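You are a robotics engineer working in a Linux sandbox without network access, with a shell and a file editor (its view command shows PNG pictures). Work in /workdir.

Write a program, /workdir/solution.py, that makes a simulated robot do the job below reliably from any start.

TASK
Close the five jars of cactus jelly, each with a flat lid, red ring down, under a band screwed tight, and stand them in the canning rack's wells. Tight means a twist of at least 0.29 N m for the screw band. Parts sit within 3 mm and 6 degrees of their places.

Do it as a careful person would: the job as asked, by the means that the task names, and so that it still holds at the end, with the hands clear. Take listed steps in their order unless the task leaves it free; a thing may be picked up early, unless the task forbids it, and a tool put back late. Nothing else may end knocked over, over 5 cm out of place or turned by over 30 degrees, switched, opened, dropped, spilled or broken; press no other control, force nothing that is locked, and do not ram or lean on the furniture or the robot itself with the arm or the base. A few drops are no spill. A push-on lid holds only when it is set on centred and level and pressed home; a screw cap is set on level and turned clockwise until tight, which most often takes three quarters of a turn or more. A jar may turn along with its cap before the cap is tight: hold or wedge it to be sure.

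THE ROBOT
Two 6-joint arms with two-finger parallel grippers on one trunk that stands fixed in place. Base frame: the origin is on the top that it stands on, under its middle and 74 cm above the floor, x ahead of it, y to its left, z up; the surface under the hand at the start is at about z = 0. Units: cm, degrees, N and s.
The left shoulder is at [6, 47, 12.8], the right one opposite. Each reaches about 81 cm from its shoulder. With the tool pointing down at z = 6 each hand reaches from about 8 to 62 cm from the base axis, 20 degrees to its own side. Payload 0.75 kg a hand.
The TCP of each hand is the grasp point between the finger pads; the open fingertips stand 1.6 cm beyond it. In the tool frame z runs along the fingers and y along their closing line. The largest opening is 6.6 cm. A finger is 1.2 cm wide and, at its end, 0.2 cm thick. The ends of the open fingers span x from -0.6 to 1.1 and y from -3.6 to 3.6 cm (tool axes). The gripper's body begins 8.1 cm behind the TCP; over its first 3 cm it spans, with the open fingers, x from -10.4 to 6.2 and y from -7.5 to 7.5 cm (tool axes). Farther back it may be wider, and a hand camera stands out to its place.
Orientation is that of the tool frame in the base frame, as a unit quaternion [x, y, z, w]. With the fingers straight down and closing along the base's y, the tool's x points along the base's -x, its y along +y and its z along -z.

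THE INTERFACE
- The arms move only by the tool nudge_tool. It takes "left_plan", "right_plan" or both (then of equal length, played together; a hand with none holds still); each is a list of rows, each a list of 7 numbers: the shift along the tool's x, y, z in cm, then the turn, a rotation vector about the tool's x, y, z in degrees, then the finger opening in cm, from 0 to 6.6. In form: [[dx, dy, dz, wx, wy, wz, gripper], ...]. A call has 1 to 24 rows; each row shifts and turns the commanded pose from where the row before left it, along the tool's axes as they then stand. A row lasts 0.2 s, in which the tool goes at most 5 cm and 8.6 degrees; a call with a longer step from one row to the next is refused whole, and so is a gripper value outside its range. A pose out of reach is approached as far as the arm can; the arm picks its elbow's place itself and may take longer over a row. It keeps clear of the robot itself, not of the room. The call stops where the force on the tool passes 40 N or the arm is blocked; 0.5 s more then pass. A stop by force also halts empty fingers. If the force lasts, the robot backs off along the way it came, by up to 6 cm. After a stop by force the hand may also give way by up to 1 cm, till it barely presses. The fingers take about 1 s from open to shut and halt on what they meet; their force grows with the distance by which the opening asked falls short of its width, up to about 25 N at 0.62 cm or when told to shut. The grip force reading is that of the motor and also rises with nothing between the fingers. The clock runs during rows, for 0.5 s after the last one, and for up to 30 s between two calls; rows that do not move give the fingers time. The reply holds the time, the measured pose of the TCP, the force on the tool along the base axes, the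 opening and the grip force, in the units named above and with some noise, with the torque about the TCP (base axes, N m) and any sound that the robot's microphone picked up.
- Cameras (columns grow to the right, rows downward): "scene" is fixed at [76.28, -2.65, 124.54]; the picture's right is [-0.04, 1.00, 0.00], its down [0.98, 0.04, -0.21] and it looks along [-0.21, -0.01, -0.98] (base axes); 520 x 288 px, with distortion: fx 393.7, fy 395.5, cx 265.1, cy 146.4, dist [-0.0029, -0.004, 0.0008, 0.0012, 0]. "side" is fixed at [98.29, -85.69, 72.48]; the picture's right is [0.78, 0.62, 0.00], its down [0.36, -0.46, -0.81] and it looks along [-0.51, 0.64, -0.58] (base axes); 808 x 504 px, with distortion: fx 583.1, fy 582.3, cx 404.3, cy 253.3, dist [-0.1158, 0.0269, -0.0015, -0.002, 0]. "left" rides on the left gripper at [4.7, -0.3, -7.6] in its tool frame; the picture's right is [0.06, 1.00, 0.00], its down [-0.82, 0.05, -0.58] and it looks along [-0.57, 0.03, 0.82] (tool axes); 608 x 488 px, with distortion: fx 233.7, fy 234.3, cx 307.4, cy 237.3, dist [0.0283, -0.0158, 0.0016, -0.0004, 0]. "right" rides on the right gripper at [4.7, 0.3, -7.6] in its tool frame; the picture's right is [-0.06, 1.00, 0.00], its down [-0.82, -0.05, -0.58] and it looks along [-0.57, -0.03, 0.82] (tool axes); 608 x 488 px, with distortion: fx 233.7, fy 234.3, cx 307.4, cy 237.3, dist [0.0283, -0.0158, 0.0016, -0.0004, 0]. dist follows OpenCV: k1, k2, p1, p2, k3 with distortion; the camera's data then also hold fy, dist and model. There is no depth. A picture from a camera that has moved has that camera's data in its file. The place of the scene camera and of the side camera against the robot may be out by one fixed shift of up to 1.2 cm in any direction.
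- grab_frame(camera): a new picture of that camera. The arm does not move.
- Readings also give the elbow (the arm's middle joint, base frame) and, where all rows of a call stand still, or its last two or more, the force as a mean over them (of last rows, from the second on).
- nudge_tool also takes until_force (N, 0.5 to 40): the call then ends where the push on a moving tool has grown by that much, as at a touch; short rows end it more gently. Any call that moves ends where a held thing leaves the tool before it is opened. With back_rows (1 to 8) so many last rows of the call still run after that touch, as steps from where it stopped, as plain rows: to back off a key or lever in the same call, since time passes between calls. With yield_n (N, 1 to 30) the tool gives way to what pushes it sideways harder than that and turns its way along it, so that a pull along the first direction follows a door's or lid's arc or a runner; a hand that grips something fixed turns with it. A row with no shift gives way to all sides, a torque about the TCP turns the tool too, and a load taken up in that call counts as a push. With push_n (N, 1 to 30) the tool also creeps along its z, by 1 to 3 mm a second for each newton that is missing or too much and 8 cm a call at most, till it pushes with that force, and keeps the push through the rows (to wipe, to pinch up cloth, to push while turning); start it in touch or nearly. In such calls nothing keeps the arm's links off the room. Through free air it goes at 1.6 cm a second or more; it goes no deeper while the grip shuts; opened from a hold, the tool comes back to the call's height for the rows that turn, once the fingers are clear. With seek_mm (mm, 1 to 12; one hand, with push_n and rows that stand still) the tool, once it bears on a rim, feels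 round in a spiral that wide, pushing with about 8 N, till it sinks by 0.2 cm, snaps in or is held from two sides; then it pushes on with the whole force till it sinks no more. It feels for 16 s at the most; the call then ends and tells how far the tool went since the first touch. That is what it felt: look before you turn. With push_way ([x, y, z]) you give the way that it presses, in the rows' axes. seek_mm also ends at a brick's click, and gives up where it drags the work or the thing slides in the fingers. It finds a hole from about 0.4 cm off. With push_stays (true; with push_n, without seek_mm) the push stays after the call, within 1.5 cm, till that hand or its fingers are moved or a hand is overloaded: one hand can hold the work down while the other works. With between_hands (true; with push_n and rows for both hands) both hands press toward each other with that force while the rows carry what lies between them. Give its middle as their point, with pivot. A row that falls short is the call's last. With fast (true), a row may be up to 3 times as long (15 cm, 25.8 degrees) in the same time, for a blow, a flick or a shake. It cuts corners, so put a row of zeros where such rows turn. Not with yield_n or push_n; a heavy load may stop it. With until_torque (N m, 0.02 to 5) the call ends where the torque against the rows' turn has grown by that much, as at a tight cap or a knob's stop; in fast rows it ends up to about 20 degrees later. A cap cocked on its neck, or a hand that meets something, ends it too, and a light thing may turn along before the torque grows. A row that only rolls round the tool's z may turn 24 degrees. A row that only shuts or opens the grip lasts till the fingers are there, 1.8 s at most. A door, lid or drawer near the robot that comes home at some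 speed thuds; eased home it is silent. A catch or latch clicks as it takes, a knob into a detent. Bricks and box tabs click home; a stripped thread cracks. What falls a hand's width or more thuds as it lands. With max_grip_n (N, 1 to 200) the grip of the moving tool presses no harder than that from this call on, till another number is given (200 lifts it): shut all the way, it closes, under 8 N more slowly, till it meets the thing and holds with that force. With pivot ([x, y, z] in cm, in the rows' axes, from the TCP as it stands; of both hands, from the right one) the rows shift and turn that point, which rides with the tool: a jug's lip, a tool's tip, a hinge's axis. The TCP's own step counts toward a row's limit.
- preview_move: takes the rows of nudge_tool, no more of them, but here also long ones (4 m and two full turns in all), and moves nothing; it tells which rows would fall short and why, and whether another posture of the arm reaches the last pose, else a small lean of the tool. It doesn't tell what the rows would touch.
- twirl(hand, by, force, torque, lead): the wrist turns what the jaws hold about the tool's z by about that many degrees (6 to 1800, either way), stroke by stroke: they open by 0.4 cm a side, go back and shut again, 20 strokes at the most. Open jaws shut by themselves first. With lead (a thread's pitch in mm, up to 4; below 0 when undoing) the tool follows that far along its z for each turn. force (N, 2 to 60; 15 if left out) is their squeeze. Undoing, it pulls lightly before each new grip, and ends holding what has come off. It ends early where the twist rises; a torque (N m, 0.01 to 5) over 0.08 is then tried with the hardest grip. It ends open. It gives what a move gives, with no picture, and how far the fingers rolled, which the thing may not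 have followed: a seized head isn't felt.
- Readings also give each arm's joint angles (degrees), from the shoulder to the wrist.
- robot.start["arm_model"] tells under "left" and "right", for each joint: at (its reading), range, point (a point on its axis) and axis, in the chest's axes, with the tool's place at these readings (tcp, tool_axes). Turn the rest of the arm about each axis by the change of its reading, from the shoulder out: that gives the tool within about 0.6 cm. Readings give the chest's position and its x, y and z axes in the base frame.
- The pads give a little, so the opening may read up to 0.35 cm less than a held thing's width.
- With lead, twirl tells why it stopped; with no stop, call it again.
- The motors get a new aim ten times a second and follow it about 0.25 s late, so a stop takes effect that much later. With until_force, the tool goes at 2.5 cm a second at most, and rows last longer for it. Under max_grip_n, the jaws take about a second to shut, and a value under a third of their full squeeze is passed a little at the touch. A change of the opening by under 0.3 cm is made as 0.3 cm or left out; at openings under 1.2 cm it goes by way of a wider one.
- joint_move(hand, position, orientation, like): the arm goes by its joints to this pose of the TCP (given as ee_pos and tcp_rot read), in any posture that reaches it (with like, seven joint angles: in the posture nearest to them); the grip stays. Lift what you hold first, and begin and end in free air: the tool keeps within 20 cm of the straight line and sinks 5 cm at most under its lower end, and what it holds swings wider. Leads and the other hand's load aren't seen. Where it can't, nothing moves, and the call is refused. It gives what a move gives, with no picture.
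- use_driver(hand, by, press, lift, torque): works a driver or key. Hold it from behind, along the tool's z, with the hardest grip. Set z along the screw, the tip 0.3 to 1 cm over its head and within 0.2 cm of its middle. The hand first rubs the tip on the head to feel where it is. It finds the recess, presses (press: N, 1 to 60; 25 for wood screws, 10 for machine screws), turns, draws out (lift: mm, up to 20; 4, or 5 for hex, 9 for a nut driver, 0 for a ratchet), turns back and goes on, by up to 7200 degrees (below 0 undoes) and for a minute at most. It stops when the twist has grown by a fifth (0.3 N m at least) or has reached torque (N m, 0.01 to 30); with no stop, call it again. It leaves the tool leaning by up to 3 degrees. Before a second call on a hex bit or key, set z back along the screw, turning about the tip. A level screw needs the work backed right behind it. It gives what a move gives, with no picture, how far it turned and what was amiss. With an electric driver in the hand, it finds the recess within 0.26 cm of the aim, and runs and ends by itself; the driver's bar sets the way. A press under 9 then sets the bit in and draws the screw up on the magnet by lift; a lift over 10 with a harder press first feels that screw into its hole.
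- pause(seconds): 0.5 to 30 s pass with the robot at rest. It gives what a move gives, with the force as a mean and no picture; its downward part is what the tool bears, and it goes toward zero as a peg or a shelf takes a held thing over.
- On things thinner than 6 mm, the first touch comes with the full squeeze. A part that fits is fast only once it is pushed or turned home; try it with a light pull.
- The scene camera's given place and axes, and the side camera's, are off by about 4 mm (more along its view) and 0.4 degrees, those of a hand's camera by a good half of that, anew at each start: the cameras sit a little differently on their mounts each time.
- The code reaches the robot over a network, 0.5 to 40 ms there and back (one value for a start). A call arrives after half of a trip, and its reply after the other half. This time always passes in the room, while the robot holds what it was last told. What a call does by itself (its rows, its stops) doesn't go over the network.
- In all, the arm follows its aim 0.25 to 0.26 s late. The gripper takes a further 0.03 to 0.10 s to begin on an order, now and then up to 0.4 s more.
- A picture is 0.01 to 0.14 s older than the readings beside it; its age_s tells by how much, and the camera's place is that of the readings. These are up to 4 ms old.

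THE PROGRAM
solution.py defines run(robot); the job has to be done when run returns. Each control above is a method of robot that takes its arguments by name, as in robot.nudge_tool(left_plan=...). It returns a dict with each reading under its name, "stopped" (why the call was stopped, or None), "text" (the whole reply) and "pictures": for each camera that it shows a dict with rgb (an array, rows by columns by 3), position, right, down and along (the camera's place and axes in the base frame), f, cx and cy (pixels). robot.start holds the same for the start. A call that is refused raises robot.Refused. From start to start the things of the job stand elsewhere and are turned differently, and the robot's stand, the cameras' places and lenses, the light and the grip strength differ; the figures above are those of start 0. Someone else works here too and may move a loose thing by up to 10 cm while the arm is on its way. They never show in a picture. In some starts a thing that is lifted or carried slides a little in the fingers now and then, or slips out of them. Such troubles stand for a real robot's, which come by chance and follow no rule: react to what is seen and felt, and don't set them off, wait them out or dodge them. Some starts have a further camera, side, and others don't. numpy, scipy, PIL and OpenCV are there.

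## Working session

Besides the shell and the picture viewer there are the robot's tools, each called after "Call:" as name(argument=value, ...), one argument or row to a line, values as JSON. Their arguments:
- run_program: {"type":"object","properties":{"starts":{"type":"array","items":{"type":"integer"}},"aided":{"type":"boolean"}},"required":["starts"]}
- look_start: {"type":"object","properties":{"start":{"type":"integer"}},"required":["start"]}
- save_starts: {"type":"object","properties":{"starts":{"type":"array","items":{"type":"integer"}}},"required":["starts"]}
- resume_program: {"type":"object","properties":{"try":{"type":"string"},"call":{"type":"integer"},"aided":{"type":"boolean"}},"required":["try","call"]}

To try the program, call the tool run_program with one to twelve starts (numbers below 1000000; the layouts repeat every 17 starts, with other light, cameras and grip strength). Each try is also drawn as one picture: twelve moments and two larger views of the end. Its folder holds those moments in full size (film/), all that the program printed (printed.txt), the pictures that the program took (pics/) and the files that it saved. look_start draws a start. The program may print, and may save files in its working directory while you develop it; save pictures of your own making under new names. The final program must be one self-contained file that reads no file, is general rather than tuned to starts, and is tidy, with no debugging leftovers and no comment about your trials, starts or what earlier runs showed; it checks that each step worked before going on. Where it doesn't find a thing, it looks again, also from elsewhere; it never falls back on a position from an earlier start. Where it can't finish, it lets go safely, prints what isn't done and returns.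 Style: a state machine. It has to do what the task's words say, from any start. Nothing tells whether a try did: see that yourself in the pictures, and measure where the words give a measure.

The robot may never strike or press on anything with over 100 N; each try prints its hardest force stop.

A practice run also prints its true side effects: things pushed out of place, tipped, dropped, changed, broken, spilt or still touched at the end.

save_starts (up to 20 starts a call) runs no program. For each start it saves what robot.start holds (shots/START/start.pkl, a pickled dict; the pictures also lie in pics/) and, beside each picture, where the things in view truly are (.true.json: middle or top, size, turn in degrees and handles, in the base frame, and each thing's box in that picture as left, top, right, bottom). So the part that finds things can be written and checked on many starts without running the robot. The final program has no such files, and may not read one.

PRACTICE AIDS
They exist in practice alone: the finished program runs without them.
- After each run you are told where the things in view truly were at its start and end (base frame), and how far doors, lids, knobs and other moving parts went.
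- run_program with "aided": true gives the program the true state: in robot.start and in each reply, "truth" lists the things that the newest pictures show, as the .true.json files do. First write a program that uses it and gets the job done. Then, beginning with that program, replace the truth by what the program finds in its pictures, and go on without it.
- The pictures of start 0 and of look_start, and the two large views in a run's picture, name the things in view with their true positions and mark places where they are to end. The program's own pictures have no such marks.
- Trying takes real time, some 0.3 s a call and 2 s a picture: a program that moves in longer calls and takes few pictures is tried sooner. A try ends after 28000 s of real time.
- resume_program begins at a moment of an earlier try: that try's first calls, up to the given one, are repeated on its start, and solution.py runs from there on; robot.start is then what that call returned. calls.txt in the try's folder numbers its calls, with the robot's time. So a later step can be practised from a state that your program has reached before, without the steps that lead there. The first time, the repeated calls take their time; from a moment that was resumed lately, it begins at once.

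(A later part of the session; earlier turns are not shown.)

View /workdir/w/a.png

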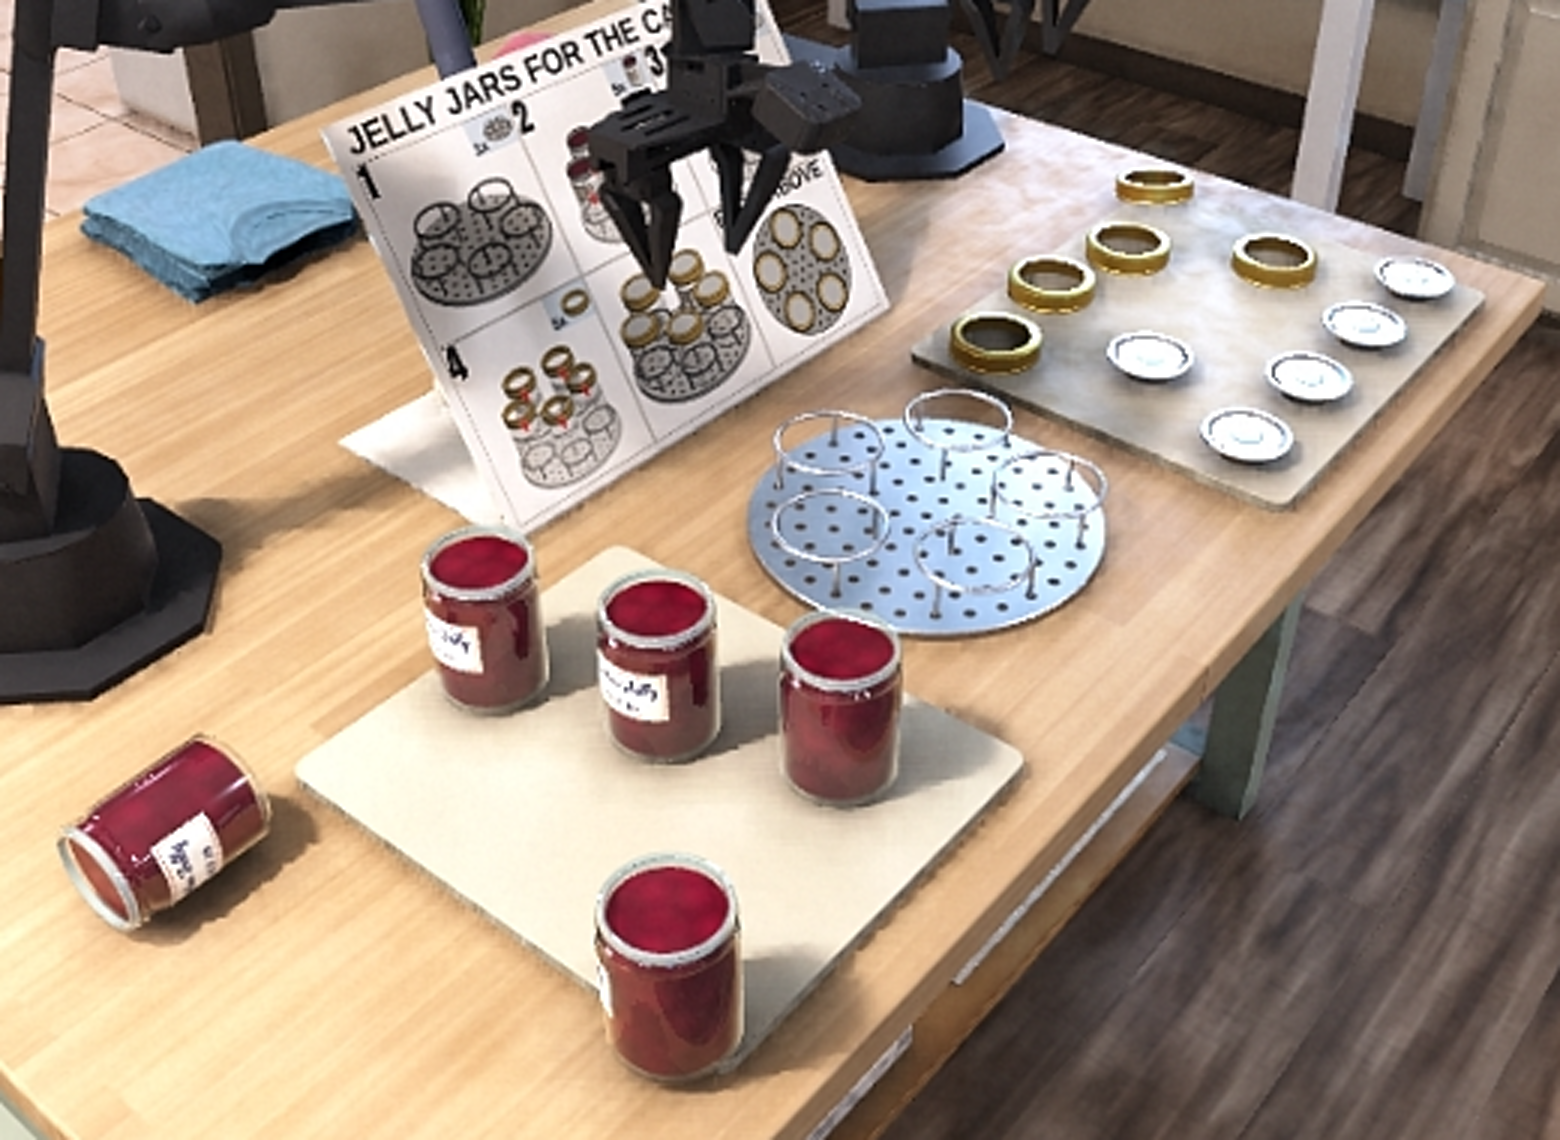

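View /workdir/w/b.png

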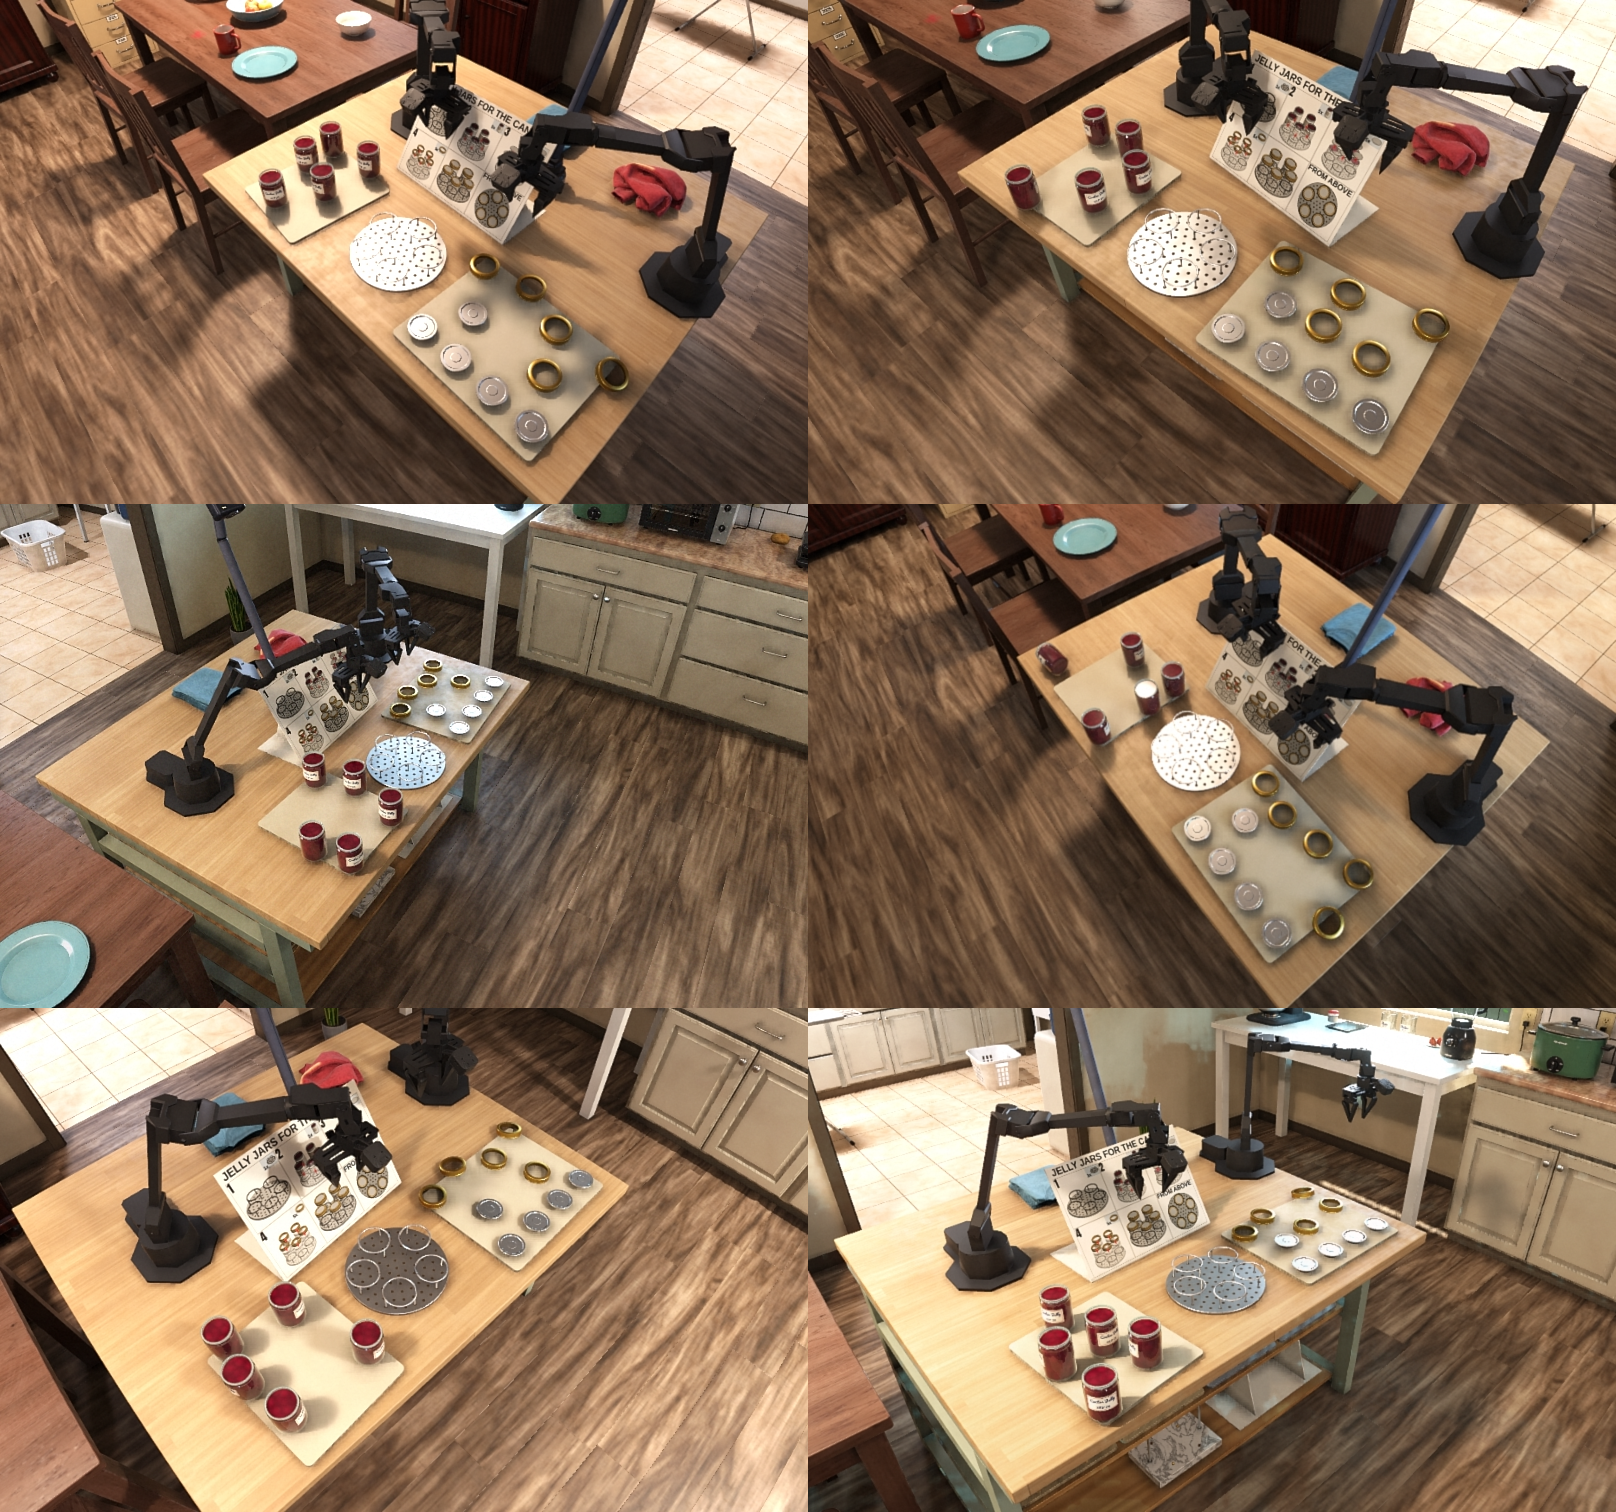

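```bash
cd /workdir; cat > solution.py <<'EOF'
import numpy as np, os, sys, time
from scipy.spatial.transform import Rotation as Rot

def run(robot):
    print(os.getcwd(), os.listdir('.'), __file__)
    print([m for m in dir(robot) if not m.startswith('_')])
    print(robot.start.keys())
    print(robot.start.get('truth'))
    r = robot.nudge_tool(left_plan=[[0,0,1,0,0,0,6.6]]*3)
    print(r['text']); print(r.keys(), list(r['pictures']))
    r = robot.pause(seconds=0.5)
    print(r['text']); print(r.keys())
    r = robot.grab_frame(camera='left')
    print(r['text']); print(r.keys())
    r = robot.preview_move(left_plan=[[-60,0,1,0,0,0,6.6]])
    print(r['text']); print(r.keys())
    r = robot.joint_move(hand='right', position=[45,-30,25], orientation=[0,1,0,0])
    print(r['text']); print(r.keys())
EOF
```

```text
(no output)
```

Call:
run_program(
  starts=[0],
  aided=true,
)

```text
start 0: the program ran to its end; ended at 3 s after 5 calls; force stops 0; side effects: none; picture: runs/002_start0/film.png
truly, at the start (base frame, cm): canning rack middle [45.5, -4.0, 1.9], turned 92.0 degrees; jelly jar middle [60.8, -47.2, 5.8], turned -63.0 degrees; flat lid middle [59.2, 17.0, 2.4], turned 89.0 degrees; jelly jar middle [55.9, -27.6, 5.8], turned 163.0 degrees; flat lid middle [59.3, 27.4, 2.4], turned 89.0 degrees; jelly jar middle [45.8, -31.3, 5.8], turned 0.0 degrees; flat lid middle [59.4, 37.8, 2.4], turned 89.0 degrees; jelly jar middle [32.1, -56.2, 3.4], turned 2.0 degrees; flat lid middle [59.5, 48.2, 2.4], turned 89.0 degrees; jelly jar middle [35.0, -34.8, 5.8], turned -8.0 degrees; flat lid middle [48.2, 22.3, 2.4], turned 89.0 degrees; screw band middle [37.2, 17.2, 1.8], turned 89.0 degrees; screw band middle [35.6, 28.2, 1.8],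 turned -80.0 degrees; screw band middle [37.4, 38.0, 1.8], turned 89.0 degrees; screw band middle [32.9, 51.1, 1.5], turned 91.0 degrees; screw band middle [48.4, 44.2, 1.8], turned 45.0 degrees
truly, at the end (base frame, cm): canning rack middle [45.5, -4.0, 1.9], turned 92.0 degrees; jelly jar middle [60.8, -47.2, 5.8], turned -63.0 degrees; flat lid middle [59.2, 17.0, 2.4], turned 89.0 degrees; jelly jar middle [55.9, -27.6, 5.8], turned 163.0 degrees; flat lid middle [59.3, 27.4, 2.4], turned 89.0 degrees; jelly jar middle [45.8, -31.3, 5.8], turned 0.0 degrees; flat lid middle [59.4, 37.8, 2.4], turned 89.0 degrees; jelly jar middle [32.1, -56.2, 3.4], turned 2.0 degrees; flat lid middle [59.5, 48.2, 2.4], turned 89.0 degrees; jelly jar middle [35.0, -34.8, 5.8], turned -8.0 degrees; flat lid middle [48.2, 22.3, 2.4], turned 89.0 degrees; screw band middle [37.2, 17.2, 1.8], turned 89.0 degrees; screw band middle [35.6, 28.2, 1.8], turned -80.0 degrees; screw band middle [37.4, 38.0, 1.8], turned 89.0 degrees; screw band middle [32.9, 51.1, 1.5], turned 91.0 degrees; screw band middle [48.4, 44.2, 1.8], turned 45.0 degrees
_force: [4.1, -3.4, 2.3]
left_mean force: [3.97, -4.0, 2.32]
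left_ft_torque: [0.14, 0.05, 0.04]
left_gripper_width: 6.6
left_finger_force: 0.1
left_joint angles: [39.7, 3.7, 0.0, 89.0, 0.0, 88.3, 39.3]
left_elbow: [12.12, 42.0, 42.4]
right_ee_pos: [32.73, -12.77, 20.82]
right_tcp_rot: [-0.003, 1.0, -0.009, -0.007]
right_contact_force: [-0.4, -1.4, -0.7]
right_mean force: [-0.97, -1.57, -0.48]
right_ft_torque: [0.0, 0.04, 0.03]
right_gripper_width: 6.6
right_finger_force: 0.0
right_joint angles: [52.0, 15.7, 0.0, 72.9, 0.0, 92.6, 51.6]
right_elbow: [14.49, -36.11, 40.1]
chest position: [0.01, 0.02, 12.79]
chest axes: [[1.0, 0.0, 0.0], [0.0, 1.0, 0.0], [0.0, 0.0, 1.0]]
dict_keys(['stopped', 'text', 't', 'left_ee_pos', 'left_tcp_rot', 'left_contact_force', 'left_mean force', 'left_ft_torque', 'left_gripper_width', 'left_finger_force', 'left_joint angles', 'left_elbow', 'right_ee_pos', 'right_tcp_rot', 'right_contact_force', 'right_mean force', 'right_ft_torque', 'right_gripper_width', 'right_finger_force', 'right_joint angles', 'right_elbow', 'chest position', 'chest axes', 'truth', 'pictures'])
taken
dict_keys(['stopped', 'text', 'taken', 'truth', 'pictures'])
left hand would fall short: row 1 (row 1: the arm is stretched; short by 41.0 cm and 0.0 degrees; no clear posture reaches the last pose from here)
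dict_keys(['stopped', 'text', 'left hand would fall short', 'truth', 'pictures'])
t: 3.4
left_ee_pos: [34.89, 23.05, 20.95]
left_tcp_rot: [0.003, 1.0, 0.005, -0.007]
left_contact_force: [3.6, -3.5, 2.3]
left_ft_torque: [0.1, -0.01, 0.09]
left_gripper_width: 6.6
left_finger_force: 0.1
left_joint angles: [39.7, 3.7, 0.0, 89.0, 0.0, 88.3, 39.3]
left_elbow: [12.12, 42.0, 42.4]
right_ee_pos: [45.04, -29.97, 23.18]
right_tcp_rot: [0.001, 1.0, -0.009, -0.021]
right_contact_force: [-1.0, 0.6, -3.7]
right_ft_torque: [0.03, -0.08, -0.08]
right_gripper_width: 6.6
right_finger_force: 0.1
right_joint angles: [23.6, 15.3, 0.0, 69.1, 0.0, 98.3, 23.7]
right_elbow: [18.48, -41.49, 40.18]
chest position: [0.01, 0.02, 12.79]
chest axes: [[1.0, 0.0, 0.0], [0.0, 1.0, 0.0], [0.0, 0.0, 1.0]]
dict_keys(['stopped', 'text', 't', 'left_ee_pos', 'left_tcp_rot', 'left_contact_force', 'left_ft_torque', 'left_gripper_width', 'left_finger_force', 'left_joint angles', 'left_elbow', 'right_ee_pos', 'right_tcp_rot', 'right_contact_force', 'right_ft_torque', 'right_gripper_width', 'right_finger_force', 'right_joint angles', 'right_elbow', 'chest position', 'chest axes', 'truth', 'pictures'])
```

```bash
cd /workdir; ls -R runs/002_start0; head -c 1200 runs/002_start0/printed.txt; echo; grep -n "dict_keys" runs/002_start0/printed.txt | cut -c1-900 | head -3; cat runs/002_start0/calls.txt
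```

```text
runs/002_start0:
calls.txt
film
film.png
pics
printed.txt
solution.py

runs/002_start0/film:
00_0s.png
01_0s.png
02_0s.png
03_0s.png
04_0s.png
05_0s.png
06_3s.png
07_3s.png
08_3s.png
09_3s.png
10_3s.png
11_3s.png

runs/002_start0/pics:
000_left.json
000_left.png
000_right.json
000_right.png
000_scene.json
000_scene.png
000_side.json
000_side.png
003_left.json
003_left.png
/workdir/runs/002_start0 ['.link', 'solution.py', 'printed.txt', 'pics'] solution.py
['Refused', 'start']
dict_keys(['stopped', 'text', 't', 'left_ee_pos', 'left_tcp_rot', 'left_contact_force', 'left_ft_torque', 'left_gripper_width', 'left_finger_force', 'left_joint angles', 'left_elbow', 'right_ee_pos', 'right_tcp_rot', 'right_contact_force', 'right_ft_torque', 'right_gripper_width', 'right_finger_force', 'right_joint angles', 'right_elbow', 'chest position', 'chest axes', 'truth', 'pictures', 'arm_model'])
[{'name': 'canning rack', 'centre': [45.5, -4.0, 1.9], 'size': [24.8, 24.8, 3.8], 'yaw': 92.0, 'tilt': 0, 'foot_top_z': [0.0, 3.8]}, {'name': 'jelly jar', 'centre': [60.8, -47.2, 5.8], 'size': [6.8, 6.8, 9.6], 'yaw': -63.0, 'tilt': 0, 'foot_top_z': [1.0, 10.6]}, {'name': 'flat lid', 'centre': [59.2, 17.0, 2.4], 'size': [6.7, 6.7, 0.4], 'yaw': 89.0, 'tilt': 0, 'foot_top_z': [2.2, 2.6]}, {'name': 'jelly jar', 'centre': [55.9, -27.6, 5.8], 'size': [6.8, 6.8, 9.6], 'yaw': 163.0, 'tilt': 0, 'foot_top_z': [1.0, 10.6]}, {'name': 'flat lid', 'centre': [59.3, 27.4, 2.4], 'size': [6.7, 6.7, 0.4], 'yaw': 89.0, 'tilt': 0, 'foot_top_z': [2.2, 2.6]}, {'name': 'jelly jar', 'centre': [45.8, -3
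3:dict_keys(['stopped', 'text', 't', 'left_ee_pos', 'left_tcp_rot', 'left_contact_force', 'left_ft_torque', 'left_gripper_width', 'left_finger_force', 'left_joint angles', 'left_elbow', 'right_ee_pos', 'right_tcp_rot', 'right_contact_force', 'right_ft_torque', 'right_gripper_width', 'right_finger_force', 'right_joint angles', 'right_elbow', 'chest position', 'chest axes', 'truth', 'pictures', 'arm_model'])
25:dict_keys(['stopped', 'text', 't', 'left_ee_pos', 'left_tcp_rot', 'left_contact_force', 'left_ft_torque', 'left_gripper_width', 'left_finger_force', 'left_joint angles', 'left_elbow', 'right_ee_pos', 'right_tcp_rot', 'right_contact_force', 'right_ft_torque', 'right_gripper_width', 'right_finger_force', 'right_joint angles', 'right_elbow', "left joints allow a turn about the tool's z of", 'chest position', 'chest axes', 'truth', 'pictures']) []
47:dict_keys(['stopped', 'text', 't', 'left_ee_pos', 'left_tcp_rot', 'left_contact_force', 'left_mean force', 'left_ft_torque', 'left_gripper_width', 'left_finger_force', 'left_joint angles', 'left_elbow', 'right_ee_pos', 'right_tcp_rot', 'right_contact_force', 'right_mean force', 'right_ft_torque', 'right_gripper_width', 'right_finger_force', 'right_joint angles', 'right_elbow', 'chest position', 'chest axes', 'truth', 'pictures'])
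1 1.2 s nudge_tool
2 2.2 s pause
3 2.2 s grab_frame
4 2.2 s preview_move
5 3.4 s joint_move
```

View /workdir/runs/002_start0/film.png

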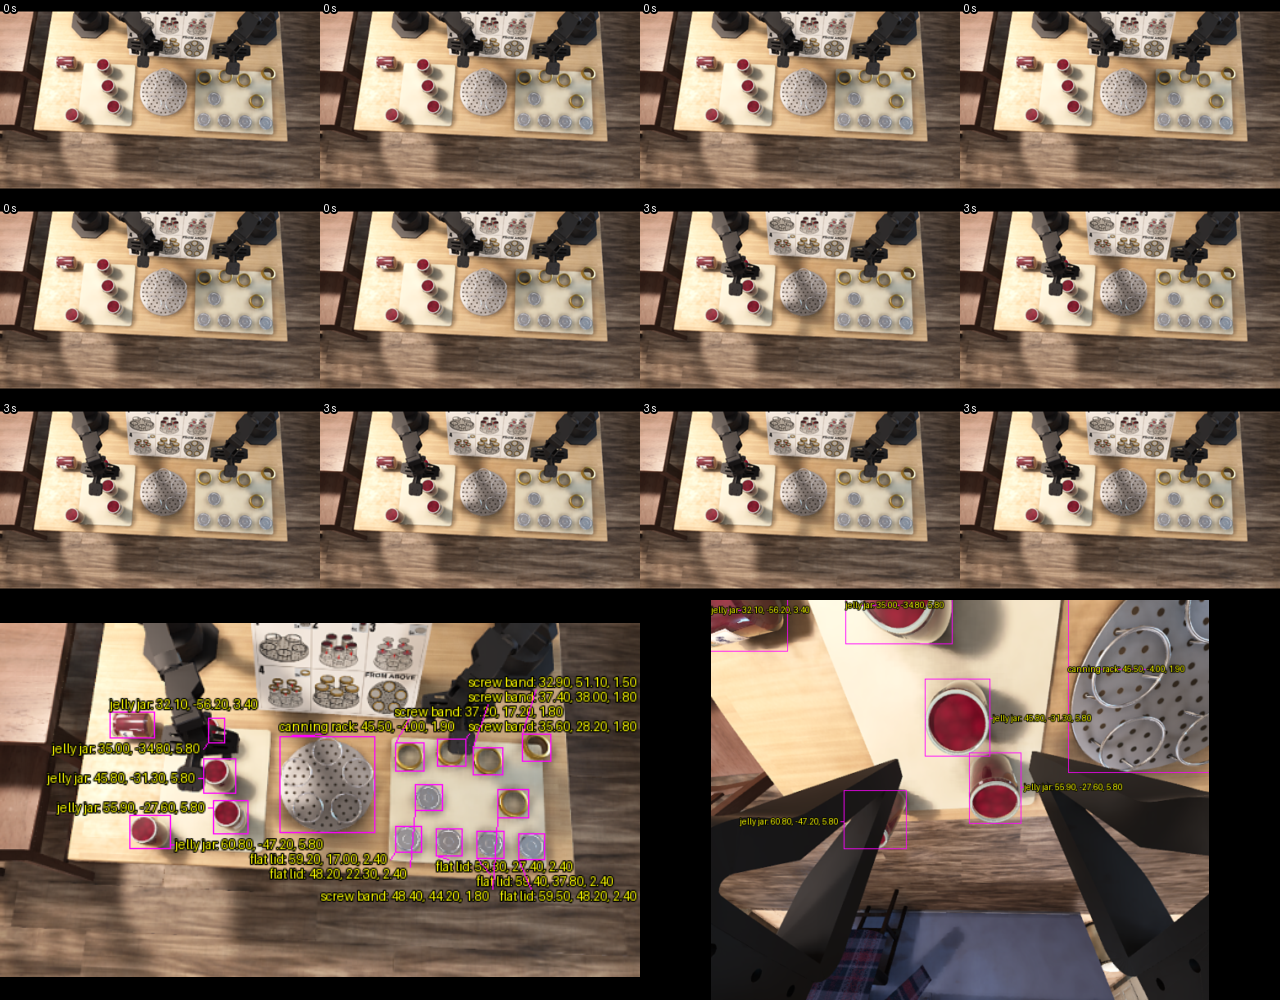

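```bash
cd /workdir; cat > dev.py <<'EOF'
import numpy as np, pickle, time
from scipy.spatial.transform import Rotation as Rot
np.set_printoptions(precision=2, suppress=True, linewidth=160)
DOWN = Rot.from_quat([0,1,0,0]).as_matrix()
def rz(a): return Rot.from_euler('z',a,degrees=True).as_matrix()
def ry(a): return Rot.from_euler('y',a,degrees=True).as_matrix()
def rx(a): return Rot.from_euler('x',a,degrees=True).as_matrix()
def ori(yaw=0,pitch=0,roll=0):
    """pitch>0: fingers point forward (along the yaw direction); roll about tool z"""
    return rz(yaw)@ry(-pitch)@DOWN@rz(roll)
class Dev:
    def __init__(s,robot):
        s.r=robot; s.last=robot.start; s.log=[]; s.n=0
        s.grip={h:6.6 for h in ('left','right')}
        for h in s.grip:
            if s.last.get(h+'_gripper_width',6.6)<6.5: s.grip[h]=0.0
        s.truth=robot.start.get('truth')
        if 'left_ee_pos' not in s.last: s.call('pause',seconds=0.5)
    def call(s,name,**k):
        r=getattr(s.r,name)(**k); s.n+=1
        if 'left_ee_pos' in r: s.last=r
        if r.get('truth'): s.truth=r['truth']
        s.log.append((name,k,{a:b for a,b in r.items() if a!='pictures'},{c:{a:b for a,b in p.items() if a!='rgb'} for c,p in r.get('pictures',{}).items()},{a:b for a,b in s.last.items() if a not in('pictures','truth','text')}))
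        return r
    def save(s): pickle.dump(s.log,open('log.pkl','wb'))
    def pose(s,h): return np.array(s.last[h+'_ee_pos']),Rot.from_quat(s.last[h+'_tcp_rot']).as_matrix()
    def rows(s,h,p=None,R=None,g=None,step=3.0,rstep=7.0,n=None,frm=None):
        p0,R0=frm or s.pose(h)
        p=p0 if p is None else np.array(p,float); R=R0 if R is None else R
        if g is not None: s.grip[h]=g
        w=Rot.from_matrix(R0.T@R).as_rotvec(degrees=True)
        n=n or int(max(1,np.ceil(np.linalg.norm(p-p0)/step),np.ceil(np.linalg.norm(w)/rstep)))
        out=[];Rk=R0
        for i in range(n):
            out.append([*(Rk.T@(p-p0)/n),*(w/n),s.grip[h]])
            Rk=Rk@Rot.from_rotvec(w/n,degrees=True).as_matrix()
        return [[float(x) for x in r] for r in out]
    def play(s,h,rows,**k):
        for i in range(0,len(rows),24):
            r=s.call('nudge_tool',**{h+'_plan':rows[i:i+24]},**k)
            if r['stopped']: print('  stopped:',r['stopped']); break
        return r
    def move(s,h,p=None,R=None,g=None,step=3.0,rstep=7.0,fix=0,**k):
        r=s.play(h,s.rows(h,p,R,g,step,rstep),**k)
        for i in range(fix):
            r=s.play(h,s.rows(h,p,R,g,step,rstep),**k)
        return r
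    def shift(s,h,d,**k): return s.move(h,s.pose(h)[0]+np.array(d),**k)
    def fingers(s,h,g,**k):
        s.grip[h]=g
        return s.play(h,[[0,0,0,0,0,0,g]],**k)
    def pic(s,c): return s.call('grab_frame',camera=c)['pictures'][c]
    def show(s,h,tag=''):
        p,R=s.pose(h); l=s.last
        print(s.n,tag,h[0],'p',p,'z',R[:,2],'F',l[h+'_contact_force'],'T',l[h+'_ft_torque'],'w',l[h+'_gripper_width'],l[h+'_finger_force'],[ (k,v) for k,v in l.items() if 'sound' in k or 'heard' in k] or '')
    def near(s,name,p):
        L=[t for t in s.truth if name in t['name']]
        return min(L,key=lambda t:np.linalg.norm(np.array(t['centre'][:len(p)])-p))
    def tell(s,name,p):
        t=s.near(name,p); print('   ',t['name'],t['centre'],'yaw',t['yaw'],'tilt',t['tilt'],{k:v for k,v in t.items() if k not in('name','centre','yaw','tilt','size','foot_top_z')} or ''); return t
EOF
cat > solution.py <<'EOF'
import sys; sys.path.insert(0,'/workdir')
from dev import *
def run(robot):
    d=Dev(robot)
    d.move('left',[48.2,22.3,12],ori(),fix=1); d.show('left'); d.pic('left')
    d.move('left',[48.2,22.3,6.5],ori(),fix=1); d.show('left'); d.pic('left')
    d.move('left',[53,27.4,7],ori(0,40),fix=1); d.show('left'); d.pic('left')
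    d.move('left',[37.4,38,12],ori(),fix=1); 
    d.move('left',[37.4,38,6.5],ori(),fix=1); d.show('left'); d.pic('left')
    d.move('left',[40,44.2,7],ori(0,30),fix=1); d.show('left'); d.pic('left')
    d.move('right',[45.8,-31.3,22],ori(),fix=1);
    d.move('right',[45.8,-31.3,14],ori(),fix=1); d.show('right'); d.pic('right')
    d.move('right',[52,-47,18],ori(0,0));
    d.move('right',[55,-47,10],ori(0,45),fix=1); d.show('right'); d.pic('right')
    d.move('right',[50,-40,24],ori(0,0));
    d.move('right',[45.5,-4,20],ori(0,0),fix=1); d.show('right'); d.pic('right')
    d.move('right',[45.5,-4,9],ori(0,0),fix=1); d.show('right'); d.pic('right')
    d.move('right',[45.5,-4,25],ori(0,0),fix=1);
    d.move('right',[43,-4,25],ori(160,0),fix=1); d.show('right'); d.pic('right')
    d.save()
EOF
cat > mont.py <<'EOF'
import sys,glob,cv2,numpy as np
# mont.py run cols scale [crop=x0,y0,x1,y1] names...
run=sorted(glob.glob('/workdir/runs/%s*'%sys.argv[1]))[-1]; cols=int(sys.argv[2]); sc=float(sys.argv[3]); names=sys.argv[4:]
crop=None
if names and names[0].startswith('crop='): crop=list(map(int,names[0][5:].split(','))); names=names[1:]
fs=[]
for n in names or ['']:
    fs+=[f for f in sorted(glob.glob(run+'/pics/*%s*.png'%n)) if n or '/000_' not in f]
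ims=[]
for f in fs:
    im=cv2.imread(f)
    if crop: im=im[crop[1]:crop[3],crop[0]:crop[2]]
    im=cv2.resize(im,None,fx=sc,fy=sc,interpolation=cv2.INTER_CUBIC if sc>1 else cv2.INTER_AREA)
    cv2.putText(im,f.split('/')[-1][:-4],(3,14),0,0.5,(0,255,0),1); ims.append(im)
H=max(i.shape[0] for i in ims);W=max(i.shape[1] for i in ims)
out=np.zeros((H*((len(ims)+cols-1)//cols),W*cols,3),np.uint8)
for k,i in enumerate(ims): out[k//cols*H:k//cols*H+i.shape[0],k%cols*W:k%cols*W+i.shape[1]]=i
cv2.imwrite('/workdir/w/a.png',out); print(len(ims),out.shape)
EOF
```

```text
(no output)
```

Call:
run_program(
  starts=[0],
  aided=true,
)

```text
start 0: the program ran to its end; ended at 34 s after 38 calls; force stops 0; side effects: none; picture: runs/003_start0/film.png
truly, at the start (base frame, cm): canning rack middle [45.5, -4.0, 1.9], turned 92.0 degrees; jelly jar middle [60.8, -47.2, 5.8], turned -63.0 degrees; flat lid middle [59.2, 17.0, 2.4], turned 89.0 degrees; jelly jar middle [55.9, -27.6, 5.8], turned 163.0 degrees; flat lid middle [59.3, 27.4, 2.4], turned 89.0 degrees; jelly jar middle [45.8, -31.3, 5.8], turned 0.0 degrees; flat lid middle [59.4, 37.8, 2.4], turned 89.0 degrees; jelly jar middle [32.1, -56.2, 3.4], turned 2.0 degrees; flat lid middle [59.5, 48.2, 2.4], turned 89.0 degrees; jelly jar middle [35.0, -34.8, 5.8], turned -8.0 degrees; flat lid middle [48.2, 22.3, 2.4], turned 89.0 degrees; screw band middle [37.2, 17.2, 1.8], turned 89.0 degrees; screw band middle [35.6, 28.2, 1.8], turned -80.0 degrees; screw band middle [37.4, 38.0, 1.8], turned 89.0 degrees; screw band middle [32.9, 51.1, 1.5], turned 91.0 degrees; screw band middle [48.4, 44.2, 1.8], turned 45.0 degrees
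truly, at the end (base frame, cm): canning rack middle [45.5, -4.0, 1.9], turned 92.0 degrees; jelly jar middle [60.8, -47.2, 5.8], turned -63.0 degrees; flat lid middle [59.2, 17.0, 2.4], turned 89.0 degrees; jelly jar middle [55.9, -27.6, 5.8], turned 163.0 degrees; flat lid middle [59.3, 27.4, 2.4], turned 89.0 degrees; jelly jar middle [45.8, -31.3, 5.8], turned 0.0 degrees; flat lid middle [59.4, 37.8, 2.4], turned 89.0 degrees; jelly jar middle [32.1, -56.2, 3.4], turned 2.0 degrees; flat lid middle [59.5, 48.2, 2.4], turned 89.0 degrees; jelly jar middle [35.0, -34.8, 5.8], turned -8.0 degrees; flat lid middle [48.2, 22.3, 2.4], turned 89.0 degrees; screw band middle [37.2, 17.2, 1.8], turned 89.0 degrees; screw band middle [35.6, 28.2, 1.8], turned -80.0 degrees; screw band middle [37.4, 38.0, 1.8], turned 89.0 degrees; screw band middle [32.9, 51.1, 1.5], turned 91.0 degrees; screw band middle [48.4, 44.2, 1.8], turned 45.0 degrees
2  l p [48.2  22.22 11.97] z [ 0. -0. -1.] F [-7.5, 4.3, -1.4] T [-0.01, 0.14, 0.11] w 6.6 0.0 
5  l p [48.24 22.33  6.4 ] z [-0. -0. -1.] F [0.0, -0.8, 2.0] T [-0.02, -0.04, -0.04] w 6.6 0.1 
8  l p [52.95 27.54  6.86] z [ 0.64 -0.   -0.77] F [6.5, -4.1, -2.6] T [0.1, 0.02, 0.04] w 6.6 0.0 
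13  l p [37.33 38.02  6.43] z [-0. -0. -1.] F [0.6, -0.3, 3.8] T [0.03, 0.12, 0.12] w 6.6 0.0 
16  l p [40.01 44.21  7.02] z [ 0.5  -0.   -0.86] F [5.7, -0.4, -2.1] T [0.0, 0.1, 0.01] w 6.6 0.1 
21  r p [ 45.96 -31.33  13.97] z [ 0.  0. -1.] F [0.4, -0.6, 2.8] T [0.07, -0.04, 0.08] w 6.6 0.1 
25  r p [ 55.05 -46.96   9.62] z [ 0.7   0.01 -0.71] F [7.8, 1.5, -0.7] T [0.02, 0.13, -0.04] w 6.6 0.0 
29  r p [ 46.54 -11.87  20.74] z [ 0.   -0.01 -1.  ] F [-0.6, -2.1, 0.5] T [-0.1, 0.03, 0.05] w 6.6 0.0 
32  r p [45.58 -4.05  8.95] z [ 0.  0. -1.] F [-1.1, -2.9, 1.3] T [0.01, -0.08, 0.09] w 6.6 0.0 
37  r p [44.57 -4.35 11.23] z [-0.01 -0.01 -1.  ] F [3.5, 2.7, -3.2] T [0.06, -0.07, -0.07] w 6.6 0.1
```

```bash
cd /workdir; python3 mont.py 003 3 1
```

```text
10 (1952, 1824, 3)
```

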